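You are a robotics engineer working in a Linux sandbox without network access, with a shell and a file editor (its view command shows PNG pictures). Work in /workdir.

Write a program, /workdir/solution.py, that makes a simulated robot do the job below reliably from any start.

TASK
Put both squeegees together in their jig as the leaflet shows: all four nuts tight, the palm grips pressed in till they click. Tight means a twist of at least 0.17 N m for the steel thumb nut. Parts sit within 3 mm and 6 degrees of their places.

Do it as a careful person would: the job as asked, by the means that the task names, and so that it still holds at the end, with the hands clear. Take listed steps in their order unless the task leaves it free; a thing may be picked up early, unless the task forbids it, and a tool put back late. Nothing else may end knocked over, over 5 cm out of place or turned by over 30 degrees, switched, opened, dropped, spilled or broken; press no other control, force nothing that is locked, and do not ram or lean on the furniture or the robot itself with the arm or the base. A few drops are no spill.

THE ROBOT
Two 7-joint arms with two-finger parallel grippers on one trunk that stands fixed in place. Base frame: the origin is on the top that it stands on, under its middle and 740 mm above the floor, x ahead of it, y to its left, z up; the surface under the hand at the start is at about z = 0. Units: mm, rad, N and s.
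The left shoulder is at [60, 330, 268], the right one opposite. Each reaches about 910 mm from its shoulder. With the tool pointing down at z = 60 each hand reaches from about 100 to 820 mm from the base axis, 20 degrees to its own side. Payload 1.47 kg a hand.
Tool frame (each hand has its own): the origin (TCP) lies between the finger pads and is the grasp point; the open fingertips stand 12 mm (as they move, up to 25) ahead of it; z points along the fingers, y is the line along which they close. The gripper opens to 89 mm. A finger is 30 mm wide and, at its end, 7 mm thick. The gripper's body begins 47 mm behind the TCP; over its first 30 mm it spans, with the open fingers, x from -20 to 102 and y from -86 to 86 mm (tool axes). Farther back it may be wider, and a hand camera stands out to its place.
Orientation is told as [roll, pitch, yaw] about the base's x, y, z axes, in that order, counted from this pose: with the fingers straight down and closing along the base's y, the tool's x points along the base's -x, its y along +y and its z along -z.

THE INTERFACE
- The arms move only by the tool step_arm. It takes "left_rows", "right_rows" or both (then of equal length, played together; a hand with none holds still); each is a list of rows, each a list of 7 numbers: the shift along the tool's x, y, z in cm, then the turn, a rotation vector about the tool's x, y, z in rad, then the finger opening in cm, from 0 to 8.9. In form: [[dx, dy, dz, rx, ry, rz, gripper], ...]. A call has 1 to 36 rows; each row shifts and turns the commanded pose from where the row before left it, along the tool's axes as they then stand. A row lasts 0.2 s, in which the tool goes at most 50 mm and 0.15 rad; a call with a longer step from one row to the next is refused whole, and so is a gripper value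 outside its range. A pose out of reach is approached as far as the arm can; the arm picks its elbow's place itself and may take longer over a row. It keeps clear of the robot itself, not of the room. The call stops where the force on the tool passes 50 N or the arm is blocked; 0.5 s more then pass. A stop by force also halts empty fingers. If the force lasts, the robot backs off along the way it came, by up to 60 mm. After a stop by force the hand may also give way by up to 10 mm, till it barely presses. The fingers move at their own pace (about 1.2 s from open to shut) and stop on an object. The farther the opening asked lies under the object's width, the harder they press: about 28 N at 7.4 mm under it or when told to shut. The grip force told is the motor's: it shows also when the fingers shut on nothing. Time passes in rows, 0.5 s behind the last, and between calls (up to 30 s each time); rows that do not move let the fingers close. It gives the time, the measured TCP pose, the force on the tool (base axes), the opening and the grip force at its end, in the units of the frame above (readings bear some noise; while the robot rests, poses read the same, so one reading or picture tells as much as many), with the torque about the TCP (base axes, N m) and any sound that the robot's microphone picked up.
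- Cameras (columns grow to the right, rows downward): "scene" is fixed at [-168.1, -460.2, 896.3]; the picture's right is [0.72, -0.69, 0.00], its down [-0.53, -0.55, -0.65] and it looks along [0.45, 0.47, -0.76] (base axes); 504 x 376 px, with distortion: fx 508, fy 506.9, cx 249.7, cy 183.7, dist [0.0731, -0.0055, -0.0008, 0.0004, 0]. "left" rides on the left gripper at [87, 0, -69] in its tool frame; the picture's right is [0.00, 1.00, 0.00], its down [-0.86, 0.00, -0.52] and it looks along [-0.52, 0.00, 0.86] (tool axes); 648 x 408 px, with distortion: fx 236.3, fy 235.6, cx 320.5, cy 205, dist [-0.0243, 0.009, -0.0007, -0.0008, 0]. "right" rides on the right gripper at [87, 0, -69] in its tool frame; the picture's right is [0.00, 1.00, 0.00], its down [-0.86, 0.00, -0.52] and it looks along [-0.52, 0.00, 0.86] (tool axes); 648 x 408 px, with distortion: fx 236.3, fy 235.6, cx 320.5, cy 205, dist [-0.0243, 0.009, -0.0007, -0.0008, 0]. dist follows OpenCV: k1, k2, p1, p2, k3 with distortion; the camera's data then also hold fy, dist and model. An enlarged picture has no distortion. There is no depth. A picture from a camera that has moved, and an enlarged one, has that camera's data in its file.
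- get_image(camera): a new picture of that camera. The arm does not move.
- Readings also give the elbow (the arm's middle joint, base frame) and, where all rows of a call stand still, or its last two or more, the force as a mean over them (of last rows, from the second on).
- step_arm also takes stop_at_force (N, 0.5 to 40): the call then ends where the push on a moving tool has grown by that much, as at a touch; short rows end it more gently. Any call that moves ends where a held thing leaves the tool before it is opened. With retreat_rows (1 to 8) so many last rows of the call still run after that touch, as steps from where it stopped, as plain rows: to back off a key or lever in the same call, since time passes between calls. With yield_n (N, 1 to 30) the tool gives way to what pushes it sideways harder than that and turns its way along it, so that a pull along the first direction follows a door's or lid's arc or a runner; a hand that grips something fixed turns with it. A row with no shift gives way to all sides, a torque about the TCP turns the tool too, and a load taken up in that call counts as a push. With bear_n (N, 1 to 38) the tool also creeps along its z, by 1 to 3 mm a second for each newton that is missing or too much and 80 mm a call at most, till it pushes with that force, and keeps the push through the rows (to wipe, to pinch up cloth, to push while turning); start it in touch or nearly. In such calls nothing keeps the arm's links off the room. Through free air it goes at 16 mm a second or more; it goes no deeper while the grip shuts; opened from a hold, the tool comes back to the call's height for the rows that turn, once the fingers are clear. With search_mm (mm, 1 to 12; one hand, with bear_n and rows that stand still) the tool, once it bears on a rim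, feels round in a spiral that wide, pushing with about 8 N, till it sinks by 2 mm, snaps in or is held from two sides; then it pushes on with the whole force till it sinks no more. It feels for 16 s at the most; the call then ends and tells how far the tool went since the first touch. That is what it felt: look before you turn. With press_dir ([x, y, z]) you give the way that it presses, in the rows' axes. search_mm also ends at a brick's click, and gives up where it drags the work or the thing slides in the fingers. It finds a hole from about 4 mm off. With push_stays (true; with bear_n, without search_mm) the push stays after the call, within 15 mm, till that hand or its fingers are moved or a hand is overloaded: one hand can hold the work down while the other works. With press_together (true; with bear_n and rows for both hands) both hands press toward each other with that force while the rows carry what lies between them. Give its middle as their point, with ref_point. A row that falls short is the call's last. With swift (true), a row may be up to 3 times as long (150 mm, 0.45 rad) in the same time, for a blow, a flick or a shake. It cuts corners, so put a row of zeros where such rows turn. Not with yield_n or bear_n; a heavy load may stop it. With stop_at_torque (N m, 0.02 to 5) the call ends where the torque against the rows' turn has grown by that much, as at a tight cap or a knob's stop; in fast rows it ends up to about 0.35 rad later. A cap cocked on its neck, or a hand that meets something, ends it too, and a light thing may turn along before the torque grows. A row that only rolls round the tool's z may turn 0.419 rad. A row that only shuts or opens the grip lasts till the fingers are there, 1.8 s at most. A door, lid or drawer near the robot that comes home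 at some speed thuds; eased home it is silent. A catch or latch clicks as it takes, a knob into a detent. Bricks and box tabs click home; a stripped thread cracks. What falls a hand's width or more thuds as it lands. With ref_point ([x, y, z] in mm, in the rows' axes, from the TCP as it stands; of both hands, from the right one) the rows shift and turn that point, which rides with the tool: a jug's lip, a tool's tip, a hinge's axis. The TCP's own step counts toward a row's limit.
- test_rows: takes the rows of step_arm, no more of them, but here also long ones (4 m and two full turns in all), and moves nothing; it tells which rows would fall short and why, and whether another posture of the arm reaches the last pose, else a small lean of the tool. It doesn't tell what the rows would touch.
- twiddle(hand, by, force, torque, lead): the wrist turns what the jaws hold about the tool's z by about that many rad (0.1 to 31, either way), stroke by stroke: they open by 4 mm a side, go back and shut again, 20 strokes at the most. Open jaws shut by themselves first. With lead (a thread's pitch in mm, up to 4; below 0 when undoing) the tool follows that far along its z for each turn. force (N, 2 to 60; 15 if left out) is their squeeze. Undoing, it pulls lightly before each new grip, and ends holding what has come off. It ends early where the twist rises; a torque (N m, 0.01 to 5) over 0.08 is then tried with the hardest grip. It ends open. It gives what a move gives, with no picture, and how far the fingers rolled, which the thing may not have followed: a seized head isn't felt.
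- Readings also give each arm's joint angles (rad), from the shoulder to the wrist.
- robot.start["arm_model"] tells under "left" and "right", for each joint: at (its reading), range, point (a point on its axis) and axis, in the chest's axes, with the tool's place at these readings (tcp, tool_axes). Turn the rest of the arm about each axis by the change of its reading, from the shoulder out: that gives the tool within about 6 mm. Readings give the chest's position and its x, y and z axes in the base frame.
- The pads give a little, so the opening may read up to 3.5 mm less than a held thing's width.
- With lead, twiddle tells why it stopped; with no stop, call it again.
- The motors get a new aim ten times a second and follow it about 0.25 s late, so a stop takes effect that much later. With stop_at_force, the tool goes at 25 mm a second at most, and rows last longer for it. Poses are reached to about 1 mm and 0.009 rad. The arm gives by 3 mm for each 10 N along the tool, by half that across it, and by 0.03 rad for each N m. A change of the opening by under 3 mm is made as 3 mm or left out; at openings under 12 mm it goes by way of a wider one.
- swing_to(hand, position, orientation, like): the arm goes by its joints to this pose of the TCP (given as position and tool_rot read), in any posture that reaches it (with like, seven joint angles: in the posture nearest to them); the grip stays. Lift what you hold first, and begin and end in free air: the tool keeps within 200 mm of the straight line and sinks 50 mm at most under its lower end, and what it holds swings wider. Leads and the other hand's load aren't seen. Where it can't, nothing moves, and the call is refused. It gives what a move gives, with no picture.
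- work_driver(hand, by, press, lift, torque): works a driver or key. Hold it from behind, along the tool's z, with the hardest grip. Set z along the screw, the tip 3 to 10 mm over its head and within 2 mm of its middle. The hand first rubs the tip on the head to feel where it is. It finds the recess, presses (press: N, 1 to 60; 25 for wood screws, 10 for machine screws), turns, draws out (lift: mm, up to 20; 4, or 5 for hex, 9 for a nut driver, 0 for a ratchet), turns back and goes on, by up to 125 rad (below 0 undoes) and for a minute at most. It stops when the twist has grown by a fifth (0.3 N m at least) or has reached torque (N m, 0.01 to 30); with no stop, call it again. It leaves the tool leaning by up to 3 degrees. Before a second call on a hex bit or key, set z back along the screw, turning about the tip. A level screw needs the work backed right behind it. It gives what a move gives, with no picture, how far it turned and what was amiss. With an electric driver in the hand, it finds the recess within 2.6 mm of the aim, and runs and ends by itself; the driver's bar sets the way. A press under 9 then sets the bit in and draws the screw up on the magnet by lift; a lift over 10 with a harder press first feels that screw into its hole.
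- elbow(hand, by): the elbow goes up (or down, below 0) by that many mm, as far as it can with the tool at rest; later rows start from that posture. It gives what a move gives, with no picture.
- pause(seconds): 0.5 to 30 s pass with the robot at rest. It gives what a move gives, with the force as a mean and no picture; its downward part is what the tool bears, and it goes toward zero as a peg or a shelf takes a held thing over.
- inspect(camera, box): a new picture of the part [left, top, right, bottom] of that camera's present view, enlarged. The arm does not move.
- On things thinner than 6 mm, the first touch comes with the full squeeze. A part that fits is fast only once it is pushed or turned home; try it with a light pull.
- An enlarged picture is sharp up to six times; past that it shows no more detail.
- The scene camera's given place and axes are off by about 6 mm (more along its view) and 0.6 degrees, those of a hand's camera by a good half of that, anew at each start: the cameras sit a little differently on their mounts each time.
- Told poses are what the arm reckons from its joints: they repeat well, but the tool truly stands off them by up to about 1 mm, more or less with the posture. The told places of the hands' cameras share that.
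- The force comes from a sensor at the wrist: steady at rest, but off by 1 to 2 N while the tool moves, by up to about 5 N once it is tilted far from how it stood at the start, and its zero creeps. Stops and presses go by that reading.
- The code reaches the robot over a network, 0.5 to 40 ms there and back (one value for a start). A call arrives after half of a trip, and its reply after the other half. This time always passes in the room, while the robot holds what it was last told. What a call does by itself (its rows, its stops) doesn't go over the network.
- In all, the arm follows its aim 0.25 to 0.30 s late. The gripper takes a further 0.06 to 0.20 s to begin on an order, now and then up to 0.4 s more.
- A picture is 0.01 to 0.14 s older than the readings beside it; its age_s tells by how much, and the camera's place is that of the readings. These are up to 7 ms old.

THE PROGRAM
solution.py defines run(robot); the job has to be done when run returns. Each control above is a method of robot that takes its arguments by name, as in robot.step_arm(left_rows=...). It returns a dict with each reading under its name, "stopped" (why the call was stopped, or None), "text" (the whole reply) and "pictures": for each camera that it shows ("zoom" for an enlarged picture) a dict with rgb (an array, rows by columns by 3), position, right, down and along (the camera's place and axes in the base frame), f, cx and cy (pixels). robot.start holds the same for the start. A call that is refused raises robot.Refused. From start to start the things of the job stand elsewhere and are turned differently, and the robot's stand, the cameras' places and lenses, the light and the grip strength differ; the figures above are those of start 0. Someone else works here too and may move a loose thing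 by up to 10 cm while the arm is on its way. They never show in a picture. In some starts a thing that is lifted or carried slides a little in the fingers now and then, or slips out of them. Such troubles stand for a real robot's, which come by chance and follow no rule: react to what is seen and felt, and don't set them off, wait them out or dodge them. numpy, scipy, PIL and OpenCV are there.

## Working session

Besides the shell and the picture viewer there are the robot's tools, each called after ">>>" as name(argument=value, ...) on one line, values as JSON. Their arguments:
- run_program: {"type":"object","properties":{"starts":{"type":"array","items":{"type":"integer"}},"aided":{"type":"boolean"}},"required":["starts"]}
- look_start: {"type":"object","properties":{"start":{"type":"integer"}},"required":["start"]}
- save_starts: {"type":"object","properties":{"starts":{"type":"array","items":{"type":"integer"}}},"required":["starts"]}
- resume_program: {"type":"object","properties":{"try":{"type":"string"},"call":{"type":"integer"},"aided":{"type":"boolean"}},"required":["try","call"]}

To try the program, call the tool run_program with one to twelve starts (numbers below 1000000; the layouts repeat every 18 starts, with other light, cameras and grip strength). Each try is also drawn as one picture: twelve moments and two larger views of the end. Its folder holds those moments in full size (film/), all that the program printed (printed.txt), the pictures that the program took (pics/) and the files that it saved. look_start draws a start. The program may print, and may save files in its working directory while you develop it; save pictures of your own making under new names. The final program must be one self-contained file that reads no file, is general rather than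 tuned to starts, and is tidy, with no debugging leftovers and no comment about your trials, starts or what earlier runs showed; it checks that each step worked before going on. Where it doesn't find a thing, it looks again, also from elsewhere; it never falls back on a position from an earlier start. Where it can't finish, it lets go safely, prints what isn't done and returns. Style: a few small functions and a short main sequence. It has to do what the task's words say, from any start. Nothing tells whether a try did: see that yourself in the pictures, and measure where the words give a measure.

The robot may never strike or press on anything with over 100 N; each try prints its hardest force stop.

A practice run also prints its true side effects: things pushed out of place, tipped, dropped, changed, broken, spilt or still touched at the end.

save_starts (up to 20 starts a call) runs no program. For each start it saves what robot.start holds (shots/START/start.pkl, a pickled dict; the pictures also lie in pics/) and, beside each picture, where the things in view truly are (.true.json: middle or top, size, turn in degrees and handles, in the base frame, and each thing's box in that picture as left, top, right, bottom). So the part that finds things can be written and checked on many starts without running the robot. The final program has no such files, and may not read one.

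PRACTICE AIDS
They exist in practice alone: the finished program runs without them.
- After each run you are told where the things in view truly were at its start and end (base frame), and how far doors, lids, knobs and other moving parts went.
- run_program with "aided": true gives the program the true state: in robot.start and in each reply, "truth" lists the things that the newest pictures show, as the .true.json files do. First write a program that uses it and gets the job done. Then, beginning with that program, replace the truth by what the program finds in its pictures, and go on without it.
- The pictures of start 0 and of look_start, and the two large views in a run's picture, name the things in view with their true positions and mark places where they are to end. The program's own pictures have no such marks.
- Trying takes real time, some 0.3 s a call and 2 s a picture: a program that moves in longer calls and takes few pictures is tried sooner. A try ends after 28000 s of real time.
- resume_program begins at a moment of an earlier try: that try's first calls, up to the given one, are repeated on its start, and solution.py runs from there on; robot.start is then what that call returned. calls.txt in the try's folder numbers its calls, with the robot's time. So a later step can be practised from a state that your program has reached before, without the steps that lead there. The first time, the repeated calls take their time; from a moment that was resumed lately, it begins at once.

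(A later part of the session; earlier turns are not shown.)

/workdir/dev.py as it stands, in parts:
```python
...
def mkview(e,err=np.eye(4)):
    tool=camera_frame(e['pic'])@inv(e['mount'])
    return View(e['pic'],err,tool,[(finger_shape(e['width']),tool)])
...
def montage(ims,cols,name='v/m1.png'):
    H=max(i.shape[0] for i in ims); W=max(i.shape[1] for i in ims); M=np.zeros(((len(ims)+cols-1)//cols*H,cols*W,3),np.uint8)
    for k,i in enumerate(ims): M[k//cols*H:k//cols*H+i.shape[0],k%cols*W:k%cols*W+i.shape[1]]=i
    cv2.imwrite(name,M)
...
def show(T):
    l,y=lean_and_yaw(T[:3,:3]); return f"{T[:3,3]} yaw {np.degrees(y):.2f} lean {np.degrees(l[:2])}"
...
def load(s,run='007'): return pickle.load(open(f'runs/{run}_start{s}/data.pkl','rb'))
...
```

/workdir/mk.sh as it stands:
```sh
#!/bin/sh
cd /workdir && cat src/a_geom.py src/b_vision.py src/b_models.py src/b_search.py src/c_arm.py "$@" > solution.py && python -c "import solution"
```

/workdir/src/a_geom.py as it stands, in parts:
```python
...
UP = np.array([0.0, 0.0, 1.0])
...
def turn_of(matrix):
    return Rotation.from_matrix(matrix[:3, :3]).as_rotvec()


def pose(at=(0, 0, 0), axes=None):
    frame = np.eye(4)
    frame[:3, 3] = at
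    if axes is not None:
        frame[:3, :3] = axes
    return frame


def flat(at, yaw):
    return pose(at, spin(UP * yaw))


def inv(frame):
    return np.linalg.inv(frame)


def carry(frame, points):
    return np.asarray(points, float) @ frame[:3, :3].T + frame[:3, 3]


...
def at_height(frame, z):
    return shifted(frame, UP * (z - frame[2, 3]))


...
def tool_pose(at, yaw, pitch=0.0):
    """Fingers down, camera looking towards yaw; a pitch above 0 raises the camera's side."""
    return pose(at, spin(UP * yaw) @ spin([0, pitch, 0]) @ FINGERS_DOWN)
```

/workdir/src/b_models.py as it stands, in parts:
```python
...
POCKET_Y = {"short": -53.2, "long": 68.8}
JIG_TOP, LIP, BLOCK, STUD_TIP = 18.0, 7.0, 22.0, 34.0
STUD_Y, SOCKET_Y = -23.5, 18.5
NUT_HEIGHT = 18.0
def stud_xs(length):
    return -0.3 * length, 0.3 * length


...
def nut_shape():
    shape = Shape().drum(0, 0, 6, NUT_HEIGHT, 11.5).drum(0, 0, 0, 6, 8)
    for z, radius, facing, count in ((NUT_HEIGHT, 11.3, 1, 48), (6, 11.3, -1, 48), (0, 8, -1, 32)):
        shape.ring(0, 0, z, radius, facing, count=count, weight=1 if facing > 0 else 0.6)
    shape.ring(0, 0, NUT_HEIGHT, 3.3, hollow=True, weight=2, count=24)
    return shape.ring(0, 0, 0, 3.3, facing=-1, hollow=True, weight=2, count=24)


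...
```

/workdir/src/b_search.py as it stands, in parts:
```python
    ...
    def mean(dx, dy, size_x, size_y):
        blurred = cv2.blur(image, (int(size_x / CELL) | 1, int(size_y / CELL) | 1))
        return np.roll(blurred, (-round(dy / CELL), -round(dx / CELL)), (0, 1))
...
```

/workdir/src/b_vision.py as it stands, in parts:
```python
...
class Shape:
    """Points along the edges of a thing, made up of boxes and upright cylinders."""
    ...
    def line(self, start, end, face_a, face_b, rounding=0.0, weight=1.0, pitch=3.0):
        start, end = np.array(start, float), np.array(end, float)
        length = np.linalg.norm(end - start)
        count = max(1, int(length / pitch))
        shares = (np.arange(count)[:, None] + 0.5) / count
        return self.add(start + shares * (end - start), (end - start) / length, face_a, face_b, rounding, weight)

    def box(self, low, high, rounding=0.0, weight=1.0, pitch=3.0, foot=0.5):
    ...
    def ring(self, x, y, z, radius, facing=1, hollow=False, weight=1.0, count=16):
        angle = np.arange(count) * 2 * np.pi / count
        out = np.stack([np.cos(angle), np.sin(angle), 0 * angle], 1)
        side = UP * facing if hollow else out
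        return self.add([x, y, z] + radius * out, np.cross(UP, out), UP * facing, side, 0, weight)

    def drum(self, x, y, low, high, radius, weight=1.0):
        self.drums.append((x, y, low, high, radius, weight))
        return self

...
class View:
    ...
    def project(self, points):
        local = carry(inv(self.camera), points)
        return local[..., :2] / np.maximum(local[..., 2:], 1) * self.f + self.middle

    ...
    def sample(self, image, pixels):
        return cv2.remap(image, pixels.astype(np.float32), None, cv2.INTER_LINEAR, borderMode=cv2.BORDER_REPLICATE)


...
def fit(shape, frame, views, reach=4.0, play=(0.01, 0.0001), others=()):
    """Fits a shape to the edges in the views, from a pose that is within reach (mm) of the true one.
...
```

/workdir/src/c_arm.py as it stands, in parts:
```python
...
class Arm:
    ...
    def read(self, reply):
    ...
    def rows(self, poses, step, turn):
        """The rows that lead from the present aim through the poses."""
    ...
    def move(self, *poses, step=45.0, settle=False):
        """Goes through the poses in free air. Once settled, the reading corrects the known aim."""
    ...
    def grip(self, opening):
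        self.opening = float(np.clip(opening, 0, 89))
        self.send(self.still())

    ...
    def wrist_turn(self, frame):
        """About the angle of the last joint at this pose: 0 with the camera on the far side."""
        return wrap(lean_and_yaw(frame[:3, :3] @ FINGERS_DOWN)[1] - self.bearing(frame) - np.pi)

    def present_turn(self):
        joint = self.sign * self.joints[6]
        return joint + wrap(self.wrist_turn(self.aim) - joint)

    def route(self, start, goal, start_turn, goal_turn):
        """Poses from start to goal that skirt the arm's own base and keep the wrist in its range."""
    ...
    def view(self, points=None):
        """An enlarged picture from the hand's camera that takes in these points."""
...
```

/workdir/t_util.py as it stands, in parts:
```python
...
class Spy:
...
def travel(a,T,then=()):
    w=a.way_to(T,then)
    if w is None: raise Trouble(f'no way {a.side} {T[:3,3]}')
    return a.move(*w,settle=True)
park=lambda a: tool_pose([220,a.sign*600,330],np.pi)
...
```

View /workdir/v/m1.png

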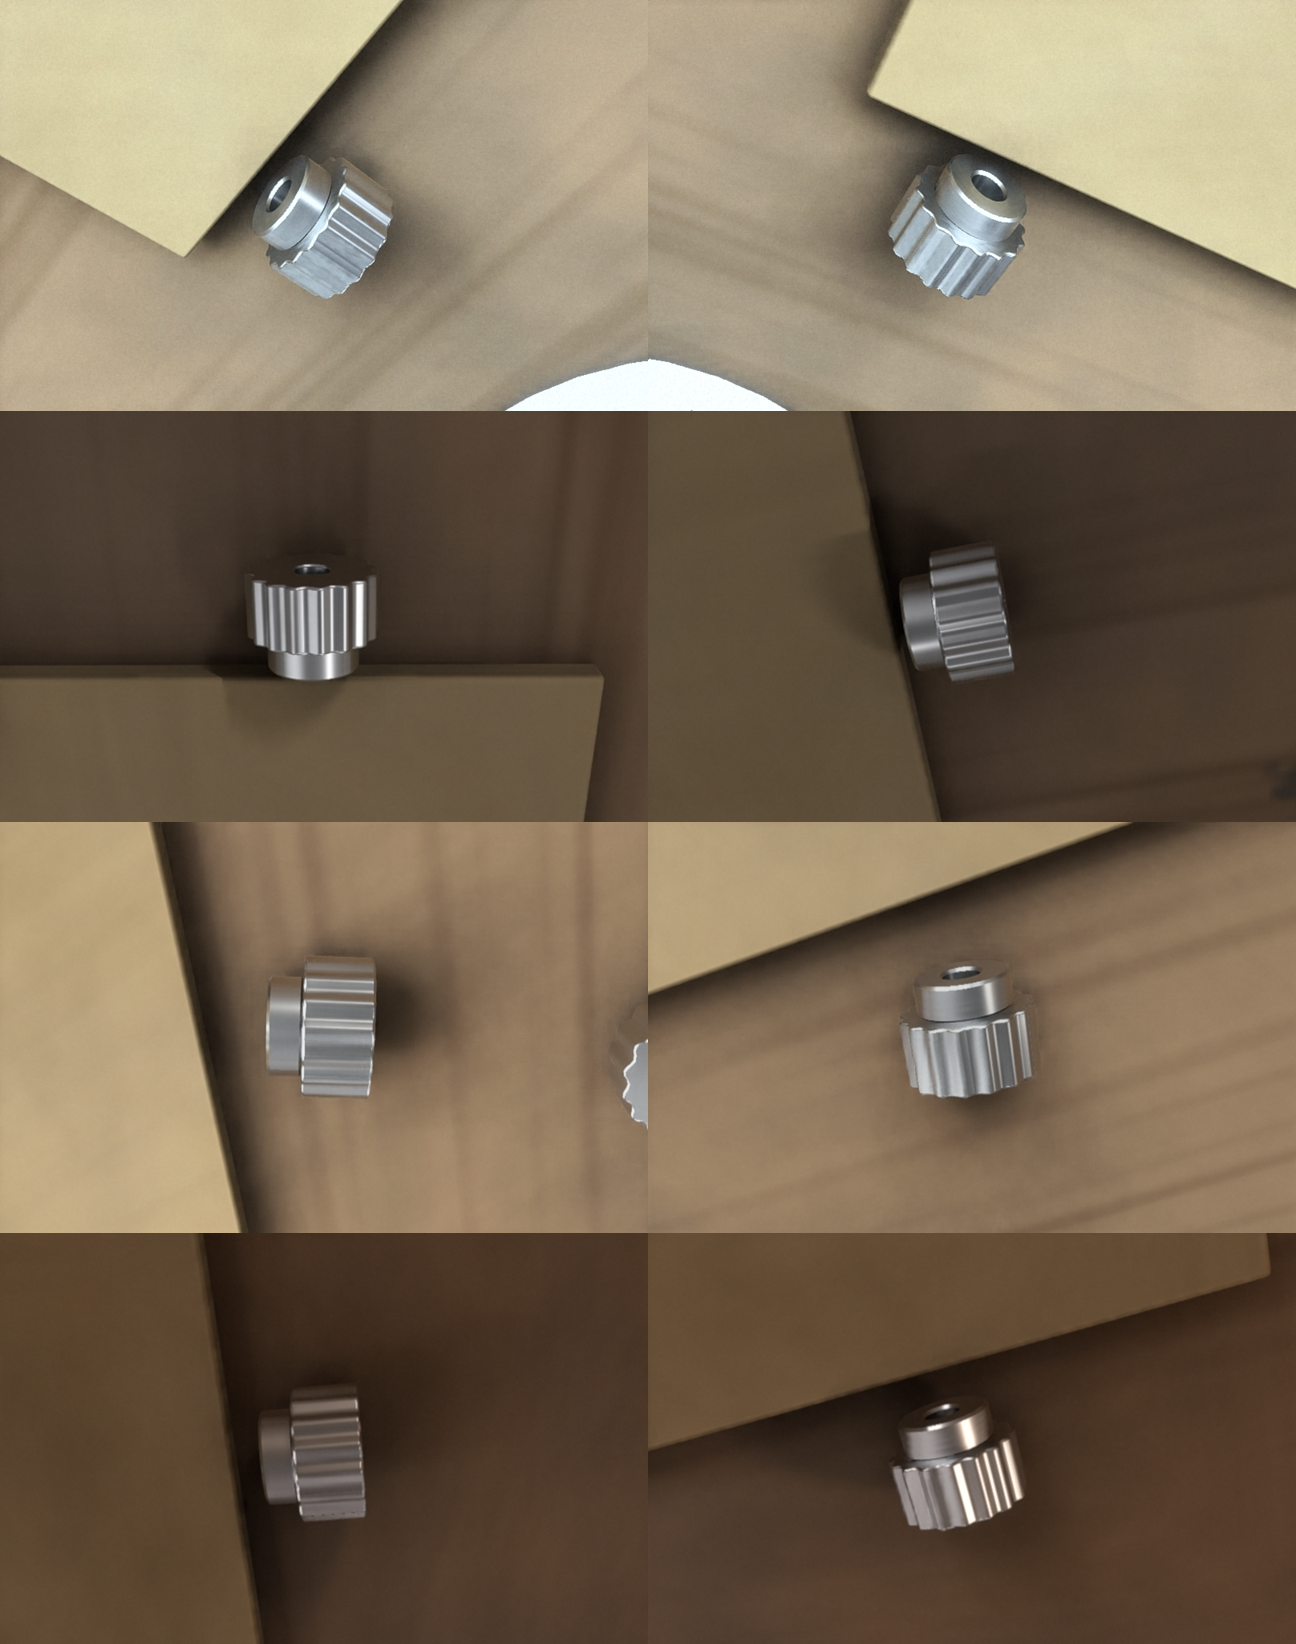

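```bash
cd /workdir && cat > geo4.py <<'E'
from dev import *
errs=pickle.load(open('errs007.pkl','rb'))
def body(L): return Shape().box((-L/2,-7.5,0),(L/2,37.5,22),rounding=2.1).box((-L/2,-37.5,0),(L/2,-5,7),rounding=0.1)
cases=[]
for s in errs:
    D=load(s)
    for name in('long squeegee holder','short squeegee holder'):
        es=[e for e in D['data'] if e['tag']=='close '+name]
        if len(es)<2: continue
        t=es[0]['thing']; L=t['size'][0]; vs=[mkview(e,errs[s][e['side']]) for e in es]
        f=flat([*t['centre'][:2],8],np.radians(t['yaw'])); f,sc=fit(body(L),f,vs,4,(2,0.05)); f,sc=fit(body(L),f,vs,1,(2,0.05))
        print(s,name,show(f),round(sc,2)); cases.append((L,f,vs))
def prof(pts_fn,tan,nrm,offs):
    out=np.zeros(len(offs)); n=0
    for L,f,vs in cases:
        for v in vs:
            P=pts_fn(L); 
            def tone(d): 
                q=carry(f,P[None]+(offs[:,None,None]+d)*nrm); return v.sample(v.tones,v.project(q)).mean((1,2))
            a,b=tone(0.25),tone(-0.25); out+=np.abs(a-b)/(a+b)*2; n+=1
    return out/n
def peaks(o,p): return [(round(o[i],2),round(p[i],3)) for i in range(1,len(o)-1) if p[i]>=p[i-1] and p[i]>p[i+1] and p[i]>0.02]
xs=np.linspace(-35,35,20); ys=np.linspace(7,27,10)
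for z in(24,25,26,27,28):
    o=np.arange(-5,40,0.1); print('z',z,'y',peaks(o,prof(lambda L:np.c_[xs,0*xs,z+0*xs],None,np.array([0,1,0]),o)))
    o=np.arange(35,50,0.1); print('      x',peaks(o,prof(lambda L:np.c_[0*ys,ys,z+0*ys],None,np.array([1,0,0]),o)+prof(lambda L:np.c_[0*ys,ys,z+0*ys],None,np.array([-1,0,0]),o)))
ims=[]
for L,f,vs in cases[:4]:
    for v in vs:
        gx,gy=np.meshgrid(np.arange(-75,75,.25),np.arange(42,-42,-.25)); im=v.sample(v.rgb,v.project(carry(f,np.stack([gx,gy,0*gx+26],-1))))[:,:,::-1].copy()
        for y in(0,17,34): cv2.line(im,(0,int((42-y)*4)),(60,int((42-y)*4)),(0,0,255))
        ims.append(im)
montage(ims,2)
# stud position
for L,f,vs in cases:
    r=[]
    for x in stud_xs(L):
        S=Shape().drum(0,0,7,32.5,2.9).ring(0,0,34,2.0,hollow=True,count=10); g=f@pose([x,-23.5,0])
        h,sc=fit(S,g,vs,1,others=[(body(L),f)]); r.append((inv(g)@h)[:2,3])
    print(np.ravel(r))
E
python geo4.py
```

```text
2 long squeegee holder [562.05 241.29   5.87] yaw 121.25 lean [0.11 4.25] 0.83
2 short squeegee holder [ 513.07 -541.39    6.87] yaw 68.50 lean [-0.41 -0.19] 0.9
8 long squeegee holder [438.62 225.57   7.07] yaw -89.83 lean [0.12 0.3 ] 0.73
8 short squeegee holder [ 437.99 -364.53    7.24] yaw -89.94 lean [-0.03  0.36] 0.86
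12 long squeegee holder [513.42 730.41   6.59] yaw 130.07 lean [-0.02  3.76] 0.76
12 short squeegee holder [451.57 -49.     6.8 ] yaw 116.18 lean [-0.27 -0.3 ] 0.88
13 long squeegee holder [541.16 344.57   7.22] yaw 149.28 lean [ 0.3  -0.23] 0.85
13 short squeegee holder [ 536.93 -369.91    7.45] yaw 126.04 lean [-0.    0.16] 0.9
15 long squeegee holder [437.3  223.89   7.33] yaw -89.98 lean [0.15 0.18] 0.79
15 short squeegee holder [ 448.13 -409.67    7.24] yaw -108.67 lean [-0.17  0.5 ] 0.81
17 long squeegee holder [545.97 306.81   7.78] yaw -124.72 lean [-0.23  5.71] 0.86
17 short squeegee holder [ 490.43 -416.68    7.55] yaw -76.95 lean [-0.05  0.21] 0.9
z 24 y [(np.float64(-4.8), np.float64(0.029)), (np.float64(0.6), np.float64(0.077)), (np.float64(3.4), np.float64(0.09)), (np.float64(27.0), np.float64(0.022)), (np.float64(31.1), np.float64(0.075)), (np.float64(33.6), np.float64(0.054)), (np.float64(35.1), np.float64(0.092)), (np.float64(37.0), np.float64(0.099))]
      x [(np.float64(37.0), np.float64(0.041)), (np.float64(41.1), np.float64(0.158)), (np.float64(43.6), np.float64(0.106)), (np.float64(47.6), np.float64(0.026)), (np.float64(47.8), np.float64(0.026))]
z 25 y [(np.float64(0.8), np.float64(0.077)), (np.float64(3.6), np.float64(0.085)), (np.float64(26.6), np.float64(0.021)), (np.float64(26.8), np.float64(0.021)), (np.float64(30.8), np.float64(0.072)), (np.float64(32.6), np.float64(0.041)), (np.float64(33.7), np.float64(0.053)), (np.float64(35.1), np.float64(0.107)), (np.float64(37.1), np.float64(0.085))]
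      x [(np.float64(36.7), np.float64(0.041)), (np.float64(40.7), np.float64(0.174)), (np.float64(43.6), np.float64(0.11)), (np.float64(47.3), np.float64(0.027))]
z 26 y [(np.float64(-3.6), np.float64(0.022)), (np.float64(0.7), np.float64(0.076)), (np.float64(3.9), np.float64(0.082)), (np.float64(26.7), np.float64(0.021)), (np.float64(30.4), np.float64(0.07)), (np.float64(32.7), np.float64(0.046)), (np.float64(33.9), np.float64(0.061)), (np.float64(35.0), np.float64(0.111)), (np.float64(37.1), np.float64(0.077))]
      x [(np.float64(36.4), np.float64(0.04)), (np.float64(40.4), np.float64(0.185)), (np.float64(42.5), np.float64(0.081)), (np.float64(43.6), np.float64(0.109)), (np.float64(47.1), np.float64(0.028))]
z 27 y [(np.float64(-3.2), np.float64(0.021)), (np.float64(0.4), np.float64(0.077)), (np.float64(1.6), np.float64(0.068)), (np.float64(4.0), np.float64(0.078)), (np.float64(26.5), np.float64(0.02)), (np.float64(28.3), np.float64(0.023)), (np.float64(30.2), np.float64(0.067)), (np.float64(31.8), np.float64(0.051)), (np.float64(32.7), np.float64(0.047)), (np.float64(34.0), np.float64(0.077)), (np.float64(35.0), np.float64(0.102)), (np.float64(37.0), np.float64(0.07))]
      x [(np.float64(36.1), np.float64(0.04)), (np.float64(38.8), np.float64(0.055)), (np.float64(40.2), np.float64(0.179)), (np.float64(42.0), np.float64(0.094)), (np.float64(43.6), np.float64(0.113)), (np.float64(47.0), np.float64(0.029))]
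z 28 y [(np.float64(0.4), np.float64(0.077)), (np.float64(1.8), np.float64(0.078)), (np.float64(4.2), np.float64(0.073)), (np.float64(28.0), np.float64(0.024)), (np.float64(30.0), np.float64(0.058)), (np.float64(31.8), np.float64(0.058)), (np.float64(34.0), np.float64(0.086)), (np.float64(34.8), np.float64(0.085)), (np.float64(35.0), np.float64(0.085)), (np.float64(37.0), np.float64(0.065)), (np.float64(38.0), np.float64(0.061)), (np.float64(38.2), np.float64(0.061))]
      x [(np.float64(36.1), np.float64(0.038)), (np.float64(40.0), np.float64(0.158)), (np.float64(41.9), np.float64(0.103)), (np.float64(43.5), np.float64(0.114)), (np.float64(46.9), np.float64(0.03))]
[-0.4  -0.25  0.59 -0.19]
[-0.13 -0.11  0.52 -0.17]
[-1.3  -0.55  0.39 -0.75]
[-0.29 -0.48  0.09 -0.83]
[-0.56  0.47  0.76  0.63]
[-0.23  0.04  0.02 -0.02]
[ 0.13  0.47  1.17 -0.19]
[-0.02  0.73 -0.26 -0.01]
[-1.39 -0.35  0.56 -0.69]
[ 0.59  0.59  0.71 -1.22]
[-0.19 -0.48  1.1  -0.32]
[ 0.57  0.34 -0.12 -0.17]
```

View /workdir/v/m1.png

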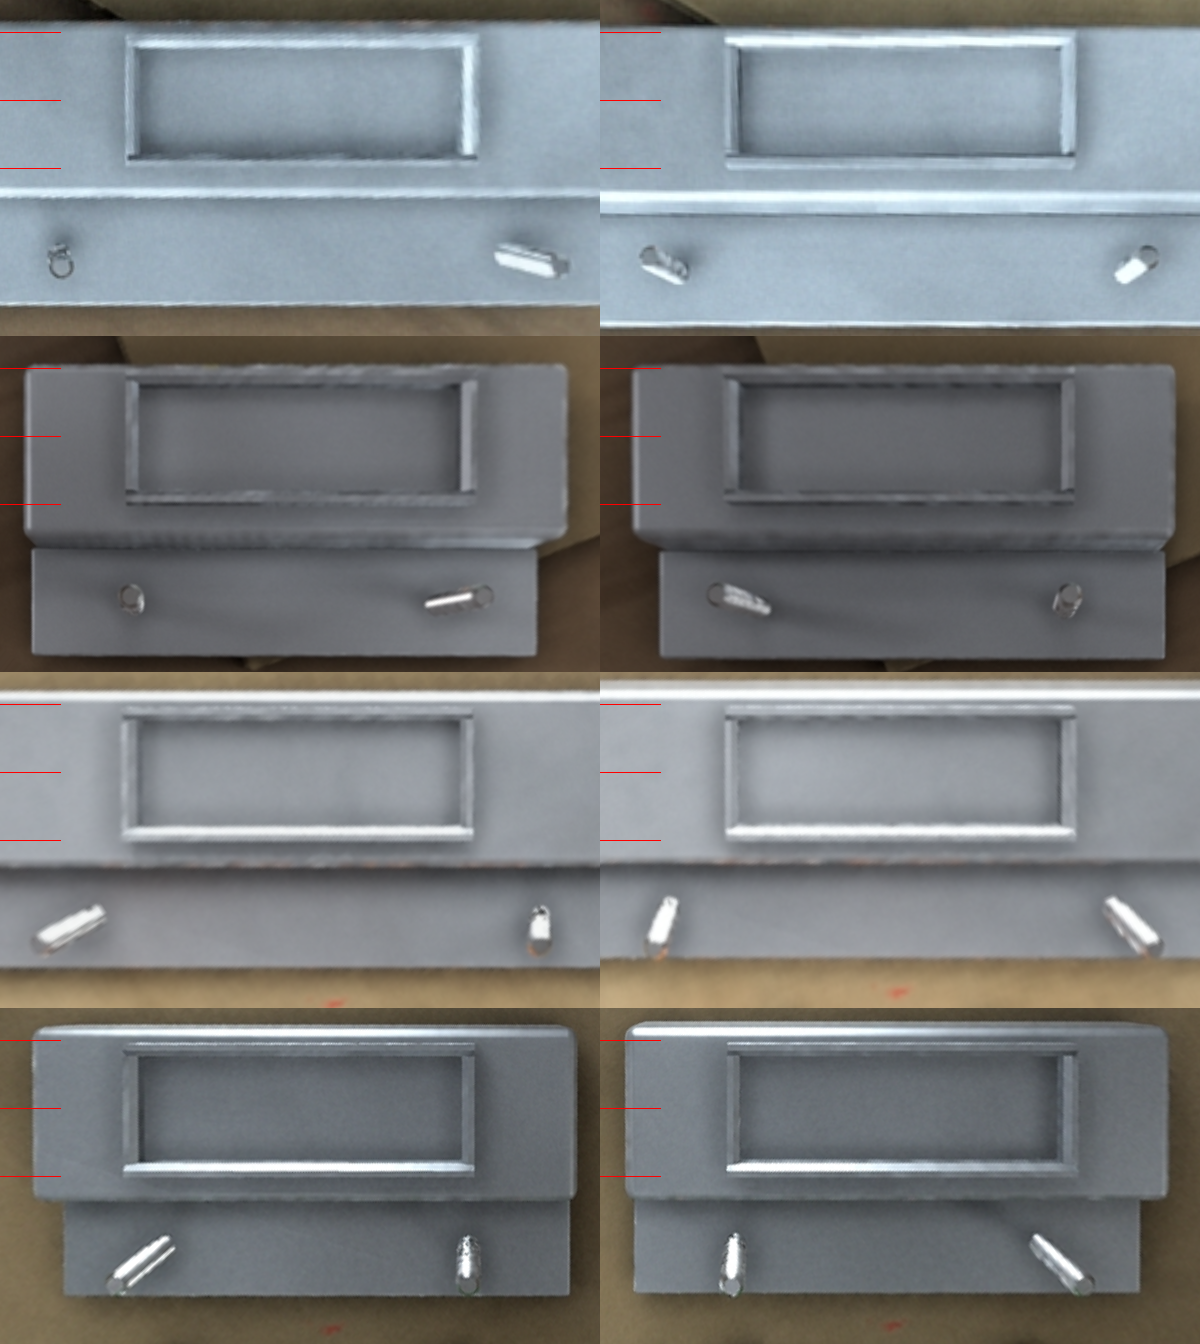

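```bash
cd /workdir && cat > geo5.py <<'E'
from dev import *
errs=pickle.load(open('errs007.pkl','rb'))
def hs(length,r,lr,top,blk=22):
    shape = Shape().box((-length / 2, -7.5, 0), (length / 2, 37.5, blk), rounding=r)
    shape.box((-length / 2, -37.5, 0), (length / 2, -5, 7), rounding=lr)
    shape.box((-43.5, 17.1 - 16.5, 22), (43.5, 17.1 + 16.5, top), weight=0.6, foot=0.3)
    c=[(-40.4,3.7,top),(40.4,3.7,top),(40.4,30.5,top),(-40.4,30.5,top)]
    for k in range(4): shape.line(c[k-1],c[k],UP,UP,weight=0.6)
    for x in stud_xs(length):
        shape.drum(x, -23.5, 7, 32.5, 2.9, weight=0.6)
        shape.ring(x, -23.5, 34, 2.0, hollow=True, weight=0.6, count=10)
    return shape
cases=[]
for s in errs:
    D=load(s)
    for name in('long squeegee holder','short squeegee holder'):
        es=[e for e in D['data'] if e['tag']=='close '+name]
        t=es[0]['thing']; L=t['size'][0]; vs=[mkview(e,errs[s][e['side']]) for e in es]
        if t['tilt']: continue
        f=flat([*t['centre'][:2],8],np.radians(t['yaw'])); f,sc=fit(hs(L,2,0.1,26),f,vs,4,(2,0.05)); cases.append((L,f,vs))
for r,lr,top in((2.1,.1,26),(2.5,.1,26),(3,.1,26),(3,.5,26),(3,1,26),(3,.5,25),(3,.5,25.5),(2.5,.5,25.5),(3.5,.5,25.5)):
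    out=[];single=[]
    for L,f,vs in cases:
        S=hs(L,r,lr,top); g,sc=fit(S,f,vs,1,(2,0.05)); out.append((g[2,3],sc,*(inv(f)@g)[:2,3]))
        for v in vs: h=fit(S,g,[v],1,(0.3,0.002))[0]; single.append(np.r_[(inv(g)@h)[:2,3],np.degrees(turn_of(inv(g)@h)[2])])
    print(r,lr,top,np.round(np.mean(out,0),3).tolist(),np.round(np.std(single,0),3).tolist())
E
python geo5.py
```

```text
2.1 0.1 26 [7.238, 0.751, 0.004, -0.002] [0.117, 0.071, 0.024]
2.5 0.1 26 [7.401, 0.753, 0.0, 0.036] [0.112, 0.068, 0.023]
3 0.1 26 [7.592, 0.753, -0.004, 0.078] [0.105, 0.067, 0.024]
3 0.5 26 [7.718, 0.754, -0.004, 0.035] [0.104, 0.067, 0.023]
3 1 26 [7.869, 0.755, -0.004, -0.018] [0.1, 0.068, 0.023]
3 0.5 25 [7.804, 0.753, 0.005, 0.05] [0.117, 0.071, 0.027]
3 0.5 25.5 [7.763, 0.753, -0.001, 0.044] [0.112, 0.068, 0.025]
2.5 0.5 25.5 [7.56, 0.752, 0.004, -0.002] [0.116, 0.07, 0.025]
3.5 0.5 25.5 [7.932, 0.752, -0.006, 0.082] [0.102, 0.071, 0.023]
```

```bash
cd /workdir && python - <<'E'
s=open('src/b_models.py').read()
s=s.replace("STUD_Y, SOCKET_Y = -23.5, 18.5","STUD_Y, SOCKET_Y = -23.5, 17.1")
a=s.index("    shape = Shape().box((-length / 2, -7.5, 0)"); b=s.index("    for x in stud_xs(length):\n        shape.drum")
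s=s[:a]+'''    shape = Shape().box((-length / 2, -7.5, 0), (length / 2, 37.5, BLOCK), rounding=3)
    shape.box((-length / 2, -37.5, 0), (length / 2, -4, LIP), rounding=1)
    shape.box((-43.5, SOCKET_Y - 16.5, BLOCK), (43.5, SOCKET_Y + 16.5, RIM), weight=0.6, foot=0.3)
    mouth = [(40.4 * x, SOCKET_Y + 13.4 * y, RIM) for x, y in ((-1, -1), (1, -1), (1, 1), (-1, 1))]
    for k in range(4):
        shape.line(mouth[k - 1], mouth[k], UP, UP, weight=0.6)
'''+s[b:]
s=s.replace("JIG_TOP, LIP, BLOCK, STUD_TIP = 18.0, 7.0, 22.0, 34.0","JIG_TOP, LIP, BLOCK, RIM, STUD_TIP = 18.0, 7.0, 22.0, 25.8, 34.0")
s=s.replace("drum(0, 0, 0, 6, 8)","drum(0, 0, 0, 6, 8.4)").replace("(0, 8, -1, 32)","(0, 8.2, -1, 32)")
open('src/b_models.py','w').write(s)
E
cat > t_side.py <<'E'

def run(robot):
    spy=Spy(robot); L,R=Arm(spy,'left'),Arm(spy,'right')
    for a in(L,R): a.move(at_height(a.aim,340)); travel(a,park(a))
    for p in ([0,0,100],[0,0,300],[60,60,60],[100,90,40]):
        for yaw in (np.pi,0.8): print(p,yaw,spy.test_rows(left_rows=L.rows(L.route(L.aim,tool_pose(p,yaw),L.present_turn(),L.wrist_turn(tool_pose(p,yaw))),1000,1.5))['text'][:300])
    R.grip(36); travel(R,tool_pose([380,-150,200],0.0)); travel(L,tool_pose([380,260,250],-np.pi/2,0.9))
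    v=L.view(); out=[]
    cv2.imwrite('side.png',v.rgb[:,:,::-1]); out.append((v.rgb,v.camera,v.f,v.middle,R.tool))
    travel(R,tool_pose([380,-150,200],np.pi/2)); v=L.view(); out.append((v.rgb,v.camera,v.f,v.middle,R.tool))
    pickle.dump(out,open('side.pkl','wb'))
    print(robot.start['arm_model']['left'])
E
./mk.sh t_util.py t_side.py
```

```text
(no output)
```

>>> run_program(starts=[14], aided=true)

```text
start 14: the program ran to its end; ended at 34 s after 24 calls; force stops 0; side effects: none; picture: runs/012_start14/film.png
truly, at the start (base frame, mm): squeegee jig middle [370.0, -20.0, 12.0], turned -90.0 degrees; long squeegee holder middle [502.0, 332.0, 25.0], turned 95.0 degrees; green squeegee rubber middle [389.0, -315.0, 20.0], turned -90.0 degrees; long clamp strip middle [314.0, 275.0, 19.0], turned -90.0 degrees; short squeegee holder middle [488.0, -315.0, 25.0], turned -90.0 degrees; orange squeegee rubber middle [389.0, 275.0, 20.0], turned -90.0 degrees; short clamp strip middle [314.0, -315.0, 19.0], turned -90.0 degrees; steel thumb nut middle [174.0, 315.0, 9.0], turned 129.0 degrees; steel thumb nut middle [186.0, 253.0, 9.0], turned -80.0 degrees; palm grip middle [130.0, 188.0, 8.0], turned -31.0 degrees; steel thumb nut middle [250.0, -360.0, 17.0], turned -90.0 degrees; steel thumb nut middle [163.0, -373.0, 9.0], turned 169.0 degrees; palm grip middle [250.0, -245.0, 16.0], turned -90.0 degrees; squeegees parts board middle [380.0, -315.0, 8.0], turned -90.0 degrees; squeegees parts board middle [380.0, 275.0, 8.0], turned -90.0 degrees; leaflet middle [655.0, -20.0, 133.0], turned -90.0 degrees
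truly, at the end (base frame, mm): squeegee jig middle [370.0, -20.0, 12.0], turned -90.0 degrees; long squeegee holder middle [502.0, 332.0, 25.0], turned 95.0 degrees; green squeegee rubber middle [389.0, -315.0, 20.0], turned -90.0 degrees; long clamp strip middle [314.0, 275.0, 19.0], turned -90.0 degrees; short squeegee holder middle [488.0, -315.0, 25.0], turned -90.0 degrees; orange squeegee rubber middle [389.0, 275.0, 20.0], turned -90.0 degrees; short clamp strip middle [314.0, -315.0, 19.0], turned -90.0 degrees; steel thumb nut middle [174.0, 315.0, 9.0], turned 129.0 degrees; palm grip middle [130.0, 188.0, 8.0], turned -31.0 degrees; palm grip middle [250.0, -245.0, 16.0], turned -90.0 degrees; squeegees parts board middle [380.0, 275.0, 8.0], turned -90.0 degrees; squeegees parts board middle [380.0, -315.0, 8.0], turned -90.0 degrees; leaflet middle [655.0, -20.0, 133.0], turned -90.0 degrees
[0, 0, 100] 3.141592653589793 left hand would fall short: row 6 (row 6: the arm would meet the robot's body; short by 73.0 mm and 0.0 rad; no clear posture reaches the last pose from here; it does with the tool turned by [0.0, 0.524, 0.0] rad about the base axes)
[0, 0, 100] 0.8 left hand would fall short: row 6 (row 6: the arm would meet the robot's body; short by 88.0 mm and 0.384 rad; no clear posture reaches the last pose from here)
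[0, 0, 300] 3.141592653589793 every row is in reach
[0, 0, 300] 0.8 every row is in reach
[60, 60, 60] 3.141592653589793 left hand would fall short: row 5 (row 5: the arm would meet the robot's body; short by 5.0 mm and 0.0 rad; no clear posture reaches the last pose from here; it does with the tool turned by [-0.192, -0.192, 0.0] rad about the base axes)
[60, 60, 60] 0.8 left hand would fall short: row 5 (row 5: the arm would meet the robot's body; short by 21.0 mm and 0.14 rad; no clear posture reaches the last pose from here; it does with the tool turned by [-0.524, 0.0, 0.0] rad about the base axes)
[100, 90, 40] 3.141592653589793 every row is in reach
[100, 90, 40] 0.8 every row is in reach
{'at': [1.0732, -0.49847, -0.42446, 2.2047, -0.20211, 1.40063, -2.41187], 'range': [[-3.05433, 3.05433], [-2.02458, 2.05949], [-3.05433, 3.05433], [-0.05236, 3.15905], [-3.05433, 3.05433], [-1.65806, 3.10669], [-3.05433, 3.05433]], 'point': [[60.0, 330.0, 0.0], [60.0, 330.0, 0.0], [-6.8, 453.1, 257.4], [32.2, 426.5, 280.3], [303.7, 204.4, 297.1], [303.7, 204.4, 297.1], [360.4, 153.8, 200.1]], 'axis': [[0.0, 0.0, -1.0], [0.8788, 0.4772, 0.0], [0.2281, -0.4201, -0.8783], [0.6281, 0.7528, -0.1969], [-0.7345, 0.6571, 0.1693], [0.6669, 0.7452, 0.001], [-0.0007, -0.0007, 1.0]], 'slides': [False, False, False, False, False, False, False], 'tcp': [360.5, 153.9, 50.3], 'tool_axes': [[-1.0, 0.0003, -0.0007], [0.0003, 1.0, 0.0007], [0.0007, 0.0007, -1.0]]}
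```

```bash
cd /workdir && python - <<'E'
from dev import *
ims=[]
for k,(rgb,cam,f,mid,tool) in enumerate(pickle.load(open('runs/012_start14/side.pkl','rb'))):
    a,b=np.meshgrid(np.arange(-150,150,.5),np.arange(-330,50,.5)); P=np.stack([a*(k==0),a*(k==1),b],-1)
    l=carry(inv(cam),carry(tool,P)); uv=(l[...,:2]/l[...,2:]*f+mid).astype(np.float32)
    im=cv2.remap(rgb[:,:,::-1].copy(),uv,None,cv2.INTER_CUBIC)
    for x in range(-150,150,50): cv2.line(im,((x+150)*2,0),((x+150)*2,759),(0,0,255)); cv2.putText(im,str(x),((x+150)*2+2,750),0,.4,(0,255,255))
    for z in range(-300,50,50): cv2.line(im,(0,(z+330)*2),(599,(z+330)*2),(0,0,255)); cv2.putText(im,str(z),(2,(z+330)*2-2),0,.4,(0,255,255))
    ims.append(im)
montage(ims,2)
E
```

```text
(no output)
```

View /workdir/v/m1.png

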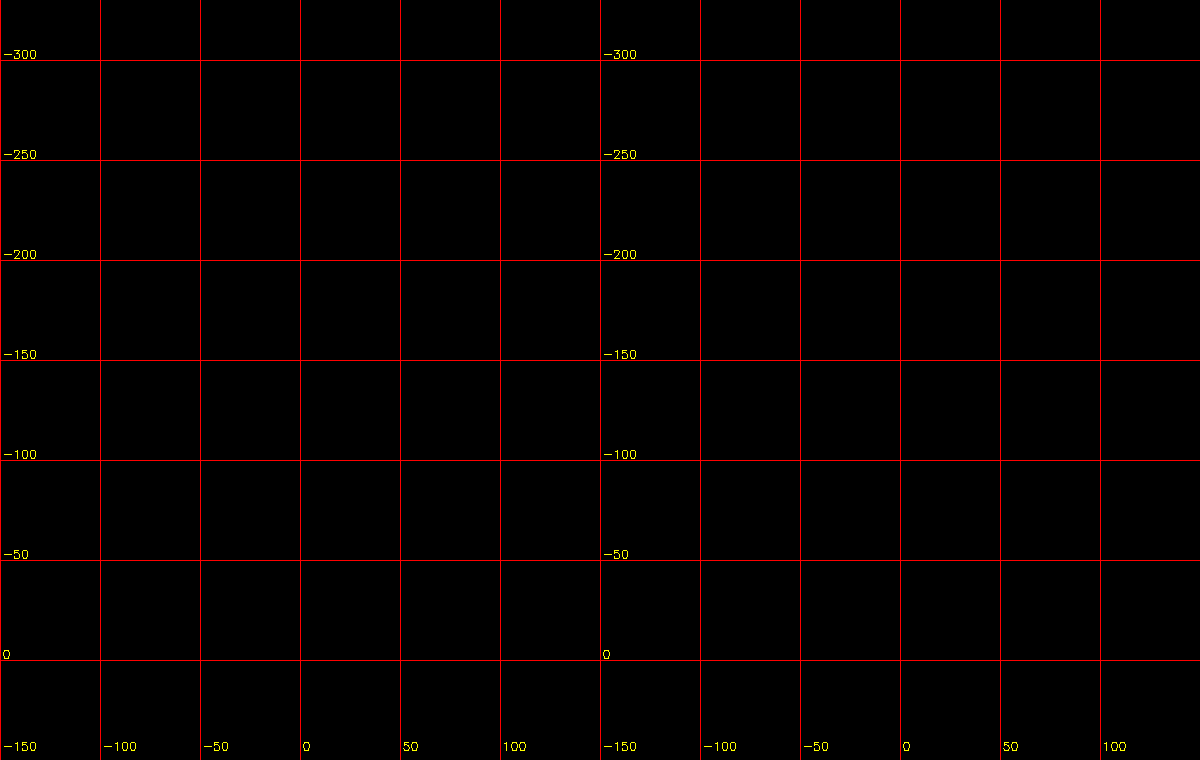

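```bash
cd /workdir && python - <<'E'
s=open('t_side.py').read()
a=s.index("    for p in ("); b=s.index("    R.grip(36)")
s=s[:a]+s[b:]
s=s.replace("tool_pose([380,260,250],-np.pi/2,0.9)","tool_pose([380,260,380],-np.pi/2,-0.95)").replace("    print(robot.start['arm_model']['left'])\n","")
s=s.replace("L.view()","L.view(carry(R.tool,[[-150,-150,60],[150,150,-330],[150,-150,60],[-150,150,-330]]))")
open('t_side.py','w').write(s)
E
./mk.sh t_util.py t_side.py
```

```text
(no output)
```

>>> run_program(starts=[14])

```text
start 14: the program ran to its end; ended at 34 s after 16 calls; force stops 0; side effects: none; picture: runs/013_start14/film.png
truly, at the start (base frame, mm): squeegee jig middle [370.0, -20.0, 12.0], turned -90.0 degrees; long squeegee holder middle [502.0, 332.0, 25.0], turned 95.0 degrees; green squeegee rubber middle [389.0, -315.0, 20.0], turned -90.0 degrees; long clamp strip middle [314.0, 275.0, 19.0], turned -90.0 degrees; short squeegee holder middle [488.0, -315.0, 25.0], turned -90.0 degrees; orange squeegee rubber middle [389.0, 275.0, 20.0], turned -90.0 degrees; short clamp strip middle [314.0, -315.0, 19.0], turned -90.0 degrees; steel thumb nut middle [174.0, 315.0, 9.0], turned 129.0 degrees; steel thumb nut middle [186.0, 253.0, 9.0], turned -80.0 degrees; palm grip middle [130.0, 188.0, 8.0], turned -31.0 degrees; steel thumb nut middle [250.0, -360.0, 17.0], turned -90.0 degrees; steel thumb nut middle [163.0, -373.0, 9.0], turned 169.0 degrees; palm grip middle [250.0, -245.0, 16.0], turned -90.0 degrees; squeegees parts board middle [380.0, -315.0, 8.0], turned -90.0 degrees; squeegees parts board middle [380.0, 275.0, 8.0], turned -90.0 degrees; leaflet middle [655.0, -20.0, 133.0], turned -90.0 degrees
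truly, at the end (base frame, mm): squeegee jig middle [370.0, -20.0, 12.0], turned -90.0 degrees; long squeegee holder middle [502.0, 332.0, 25.0], turned 95.0 degrees; green squeegee rubber middle [389.0, -315.0, 20.0], turned -90.0 degrees; long clamp strip middle [314.0, 275.0, 19.0], turned -90.0 degrees; short squeegee holder middle [488.0, -315.0, 25.0], turned -90.0 degrees; orange squeegee rubber middle [389.0, 275.0, 20.0], turned -90.0 degrees; short clamp strip middle [314.0, -315.0, 19.0], turned -90.0 degrees; steel thumb nut middle [174.0, 315.0, 9.0], turned 129.0 degrees; steel thumb nut middle [186.0, 253.0, 9.0], turned -80.0 degrees; palm grip middle [130.0, 188.0, 8.0], turned -31.0 degrees; steel thumb nut middle [250.0, -360.0, 17.0], turned -90.0 degrees; steel thumb nut middle [163.0, -373.0, 9.0], turned 169.0 degrees; palm grip middle [250.0, -245.0, 16.0], turned -90.0 degrees; squeegees parts board middle [380.0, -315.0, 8.0], turned -90.0 degrees; leaflet middle [655.0, -20.0, 133.0], turned -90.0 degrees; squeegees parts board middle [380.0, 275.0, 8.0], turned -90.0 degrees
```

```bash
cd /workdir && python - <<'E'
from dev import *
ims=[]
for k,(rgb,cam,f,mid,tool) in enumerate(pickle.load(open('runs/013_start14/side.pkl','rb'))):
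    a,b=np.meshgrid(np.arange(-150,150,.5),np.arange(-330,50,.5)); P=np.stack([a*(k==0),a*(k==1),b],-1)
    l=carry(inv(cam),carry(tool,P)); uv=(l[...,:2]/l[...,2:]*f+mid).astype(np.float32)
    im=cv2.remap(rgb[:,:,::-1].copy(),uv,None,cv2.INTER_CUBIC)
    for x in range(-150,150,50): cv2.line(im,((x+150)*2,0),((x+150)*2,759),(0,0,255)); cv2.putText(im,str(x),((x+150)*2+2,750),0,.4,(0,255,255))
    for z in range(-300,50,50): cv2.line(im,(0,(z+330)*2),(599,(z+330)*2),(0,0,255)); cv2.putText(im,str(z),(2,(z+330)*2-2),0,.4,(0,255,255))
    ims.append(im)
montage(ims,2)
E
```

```text
(no output)
```

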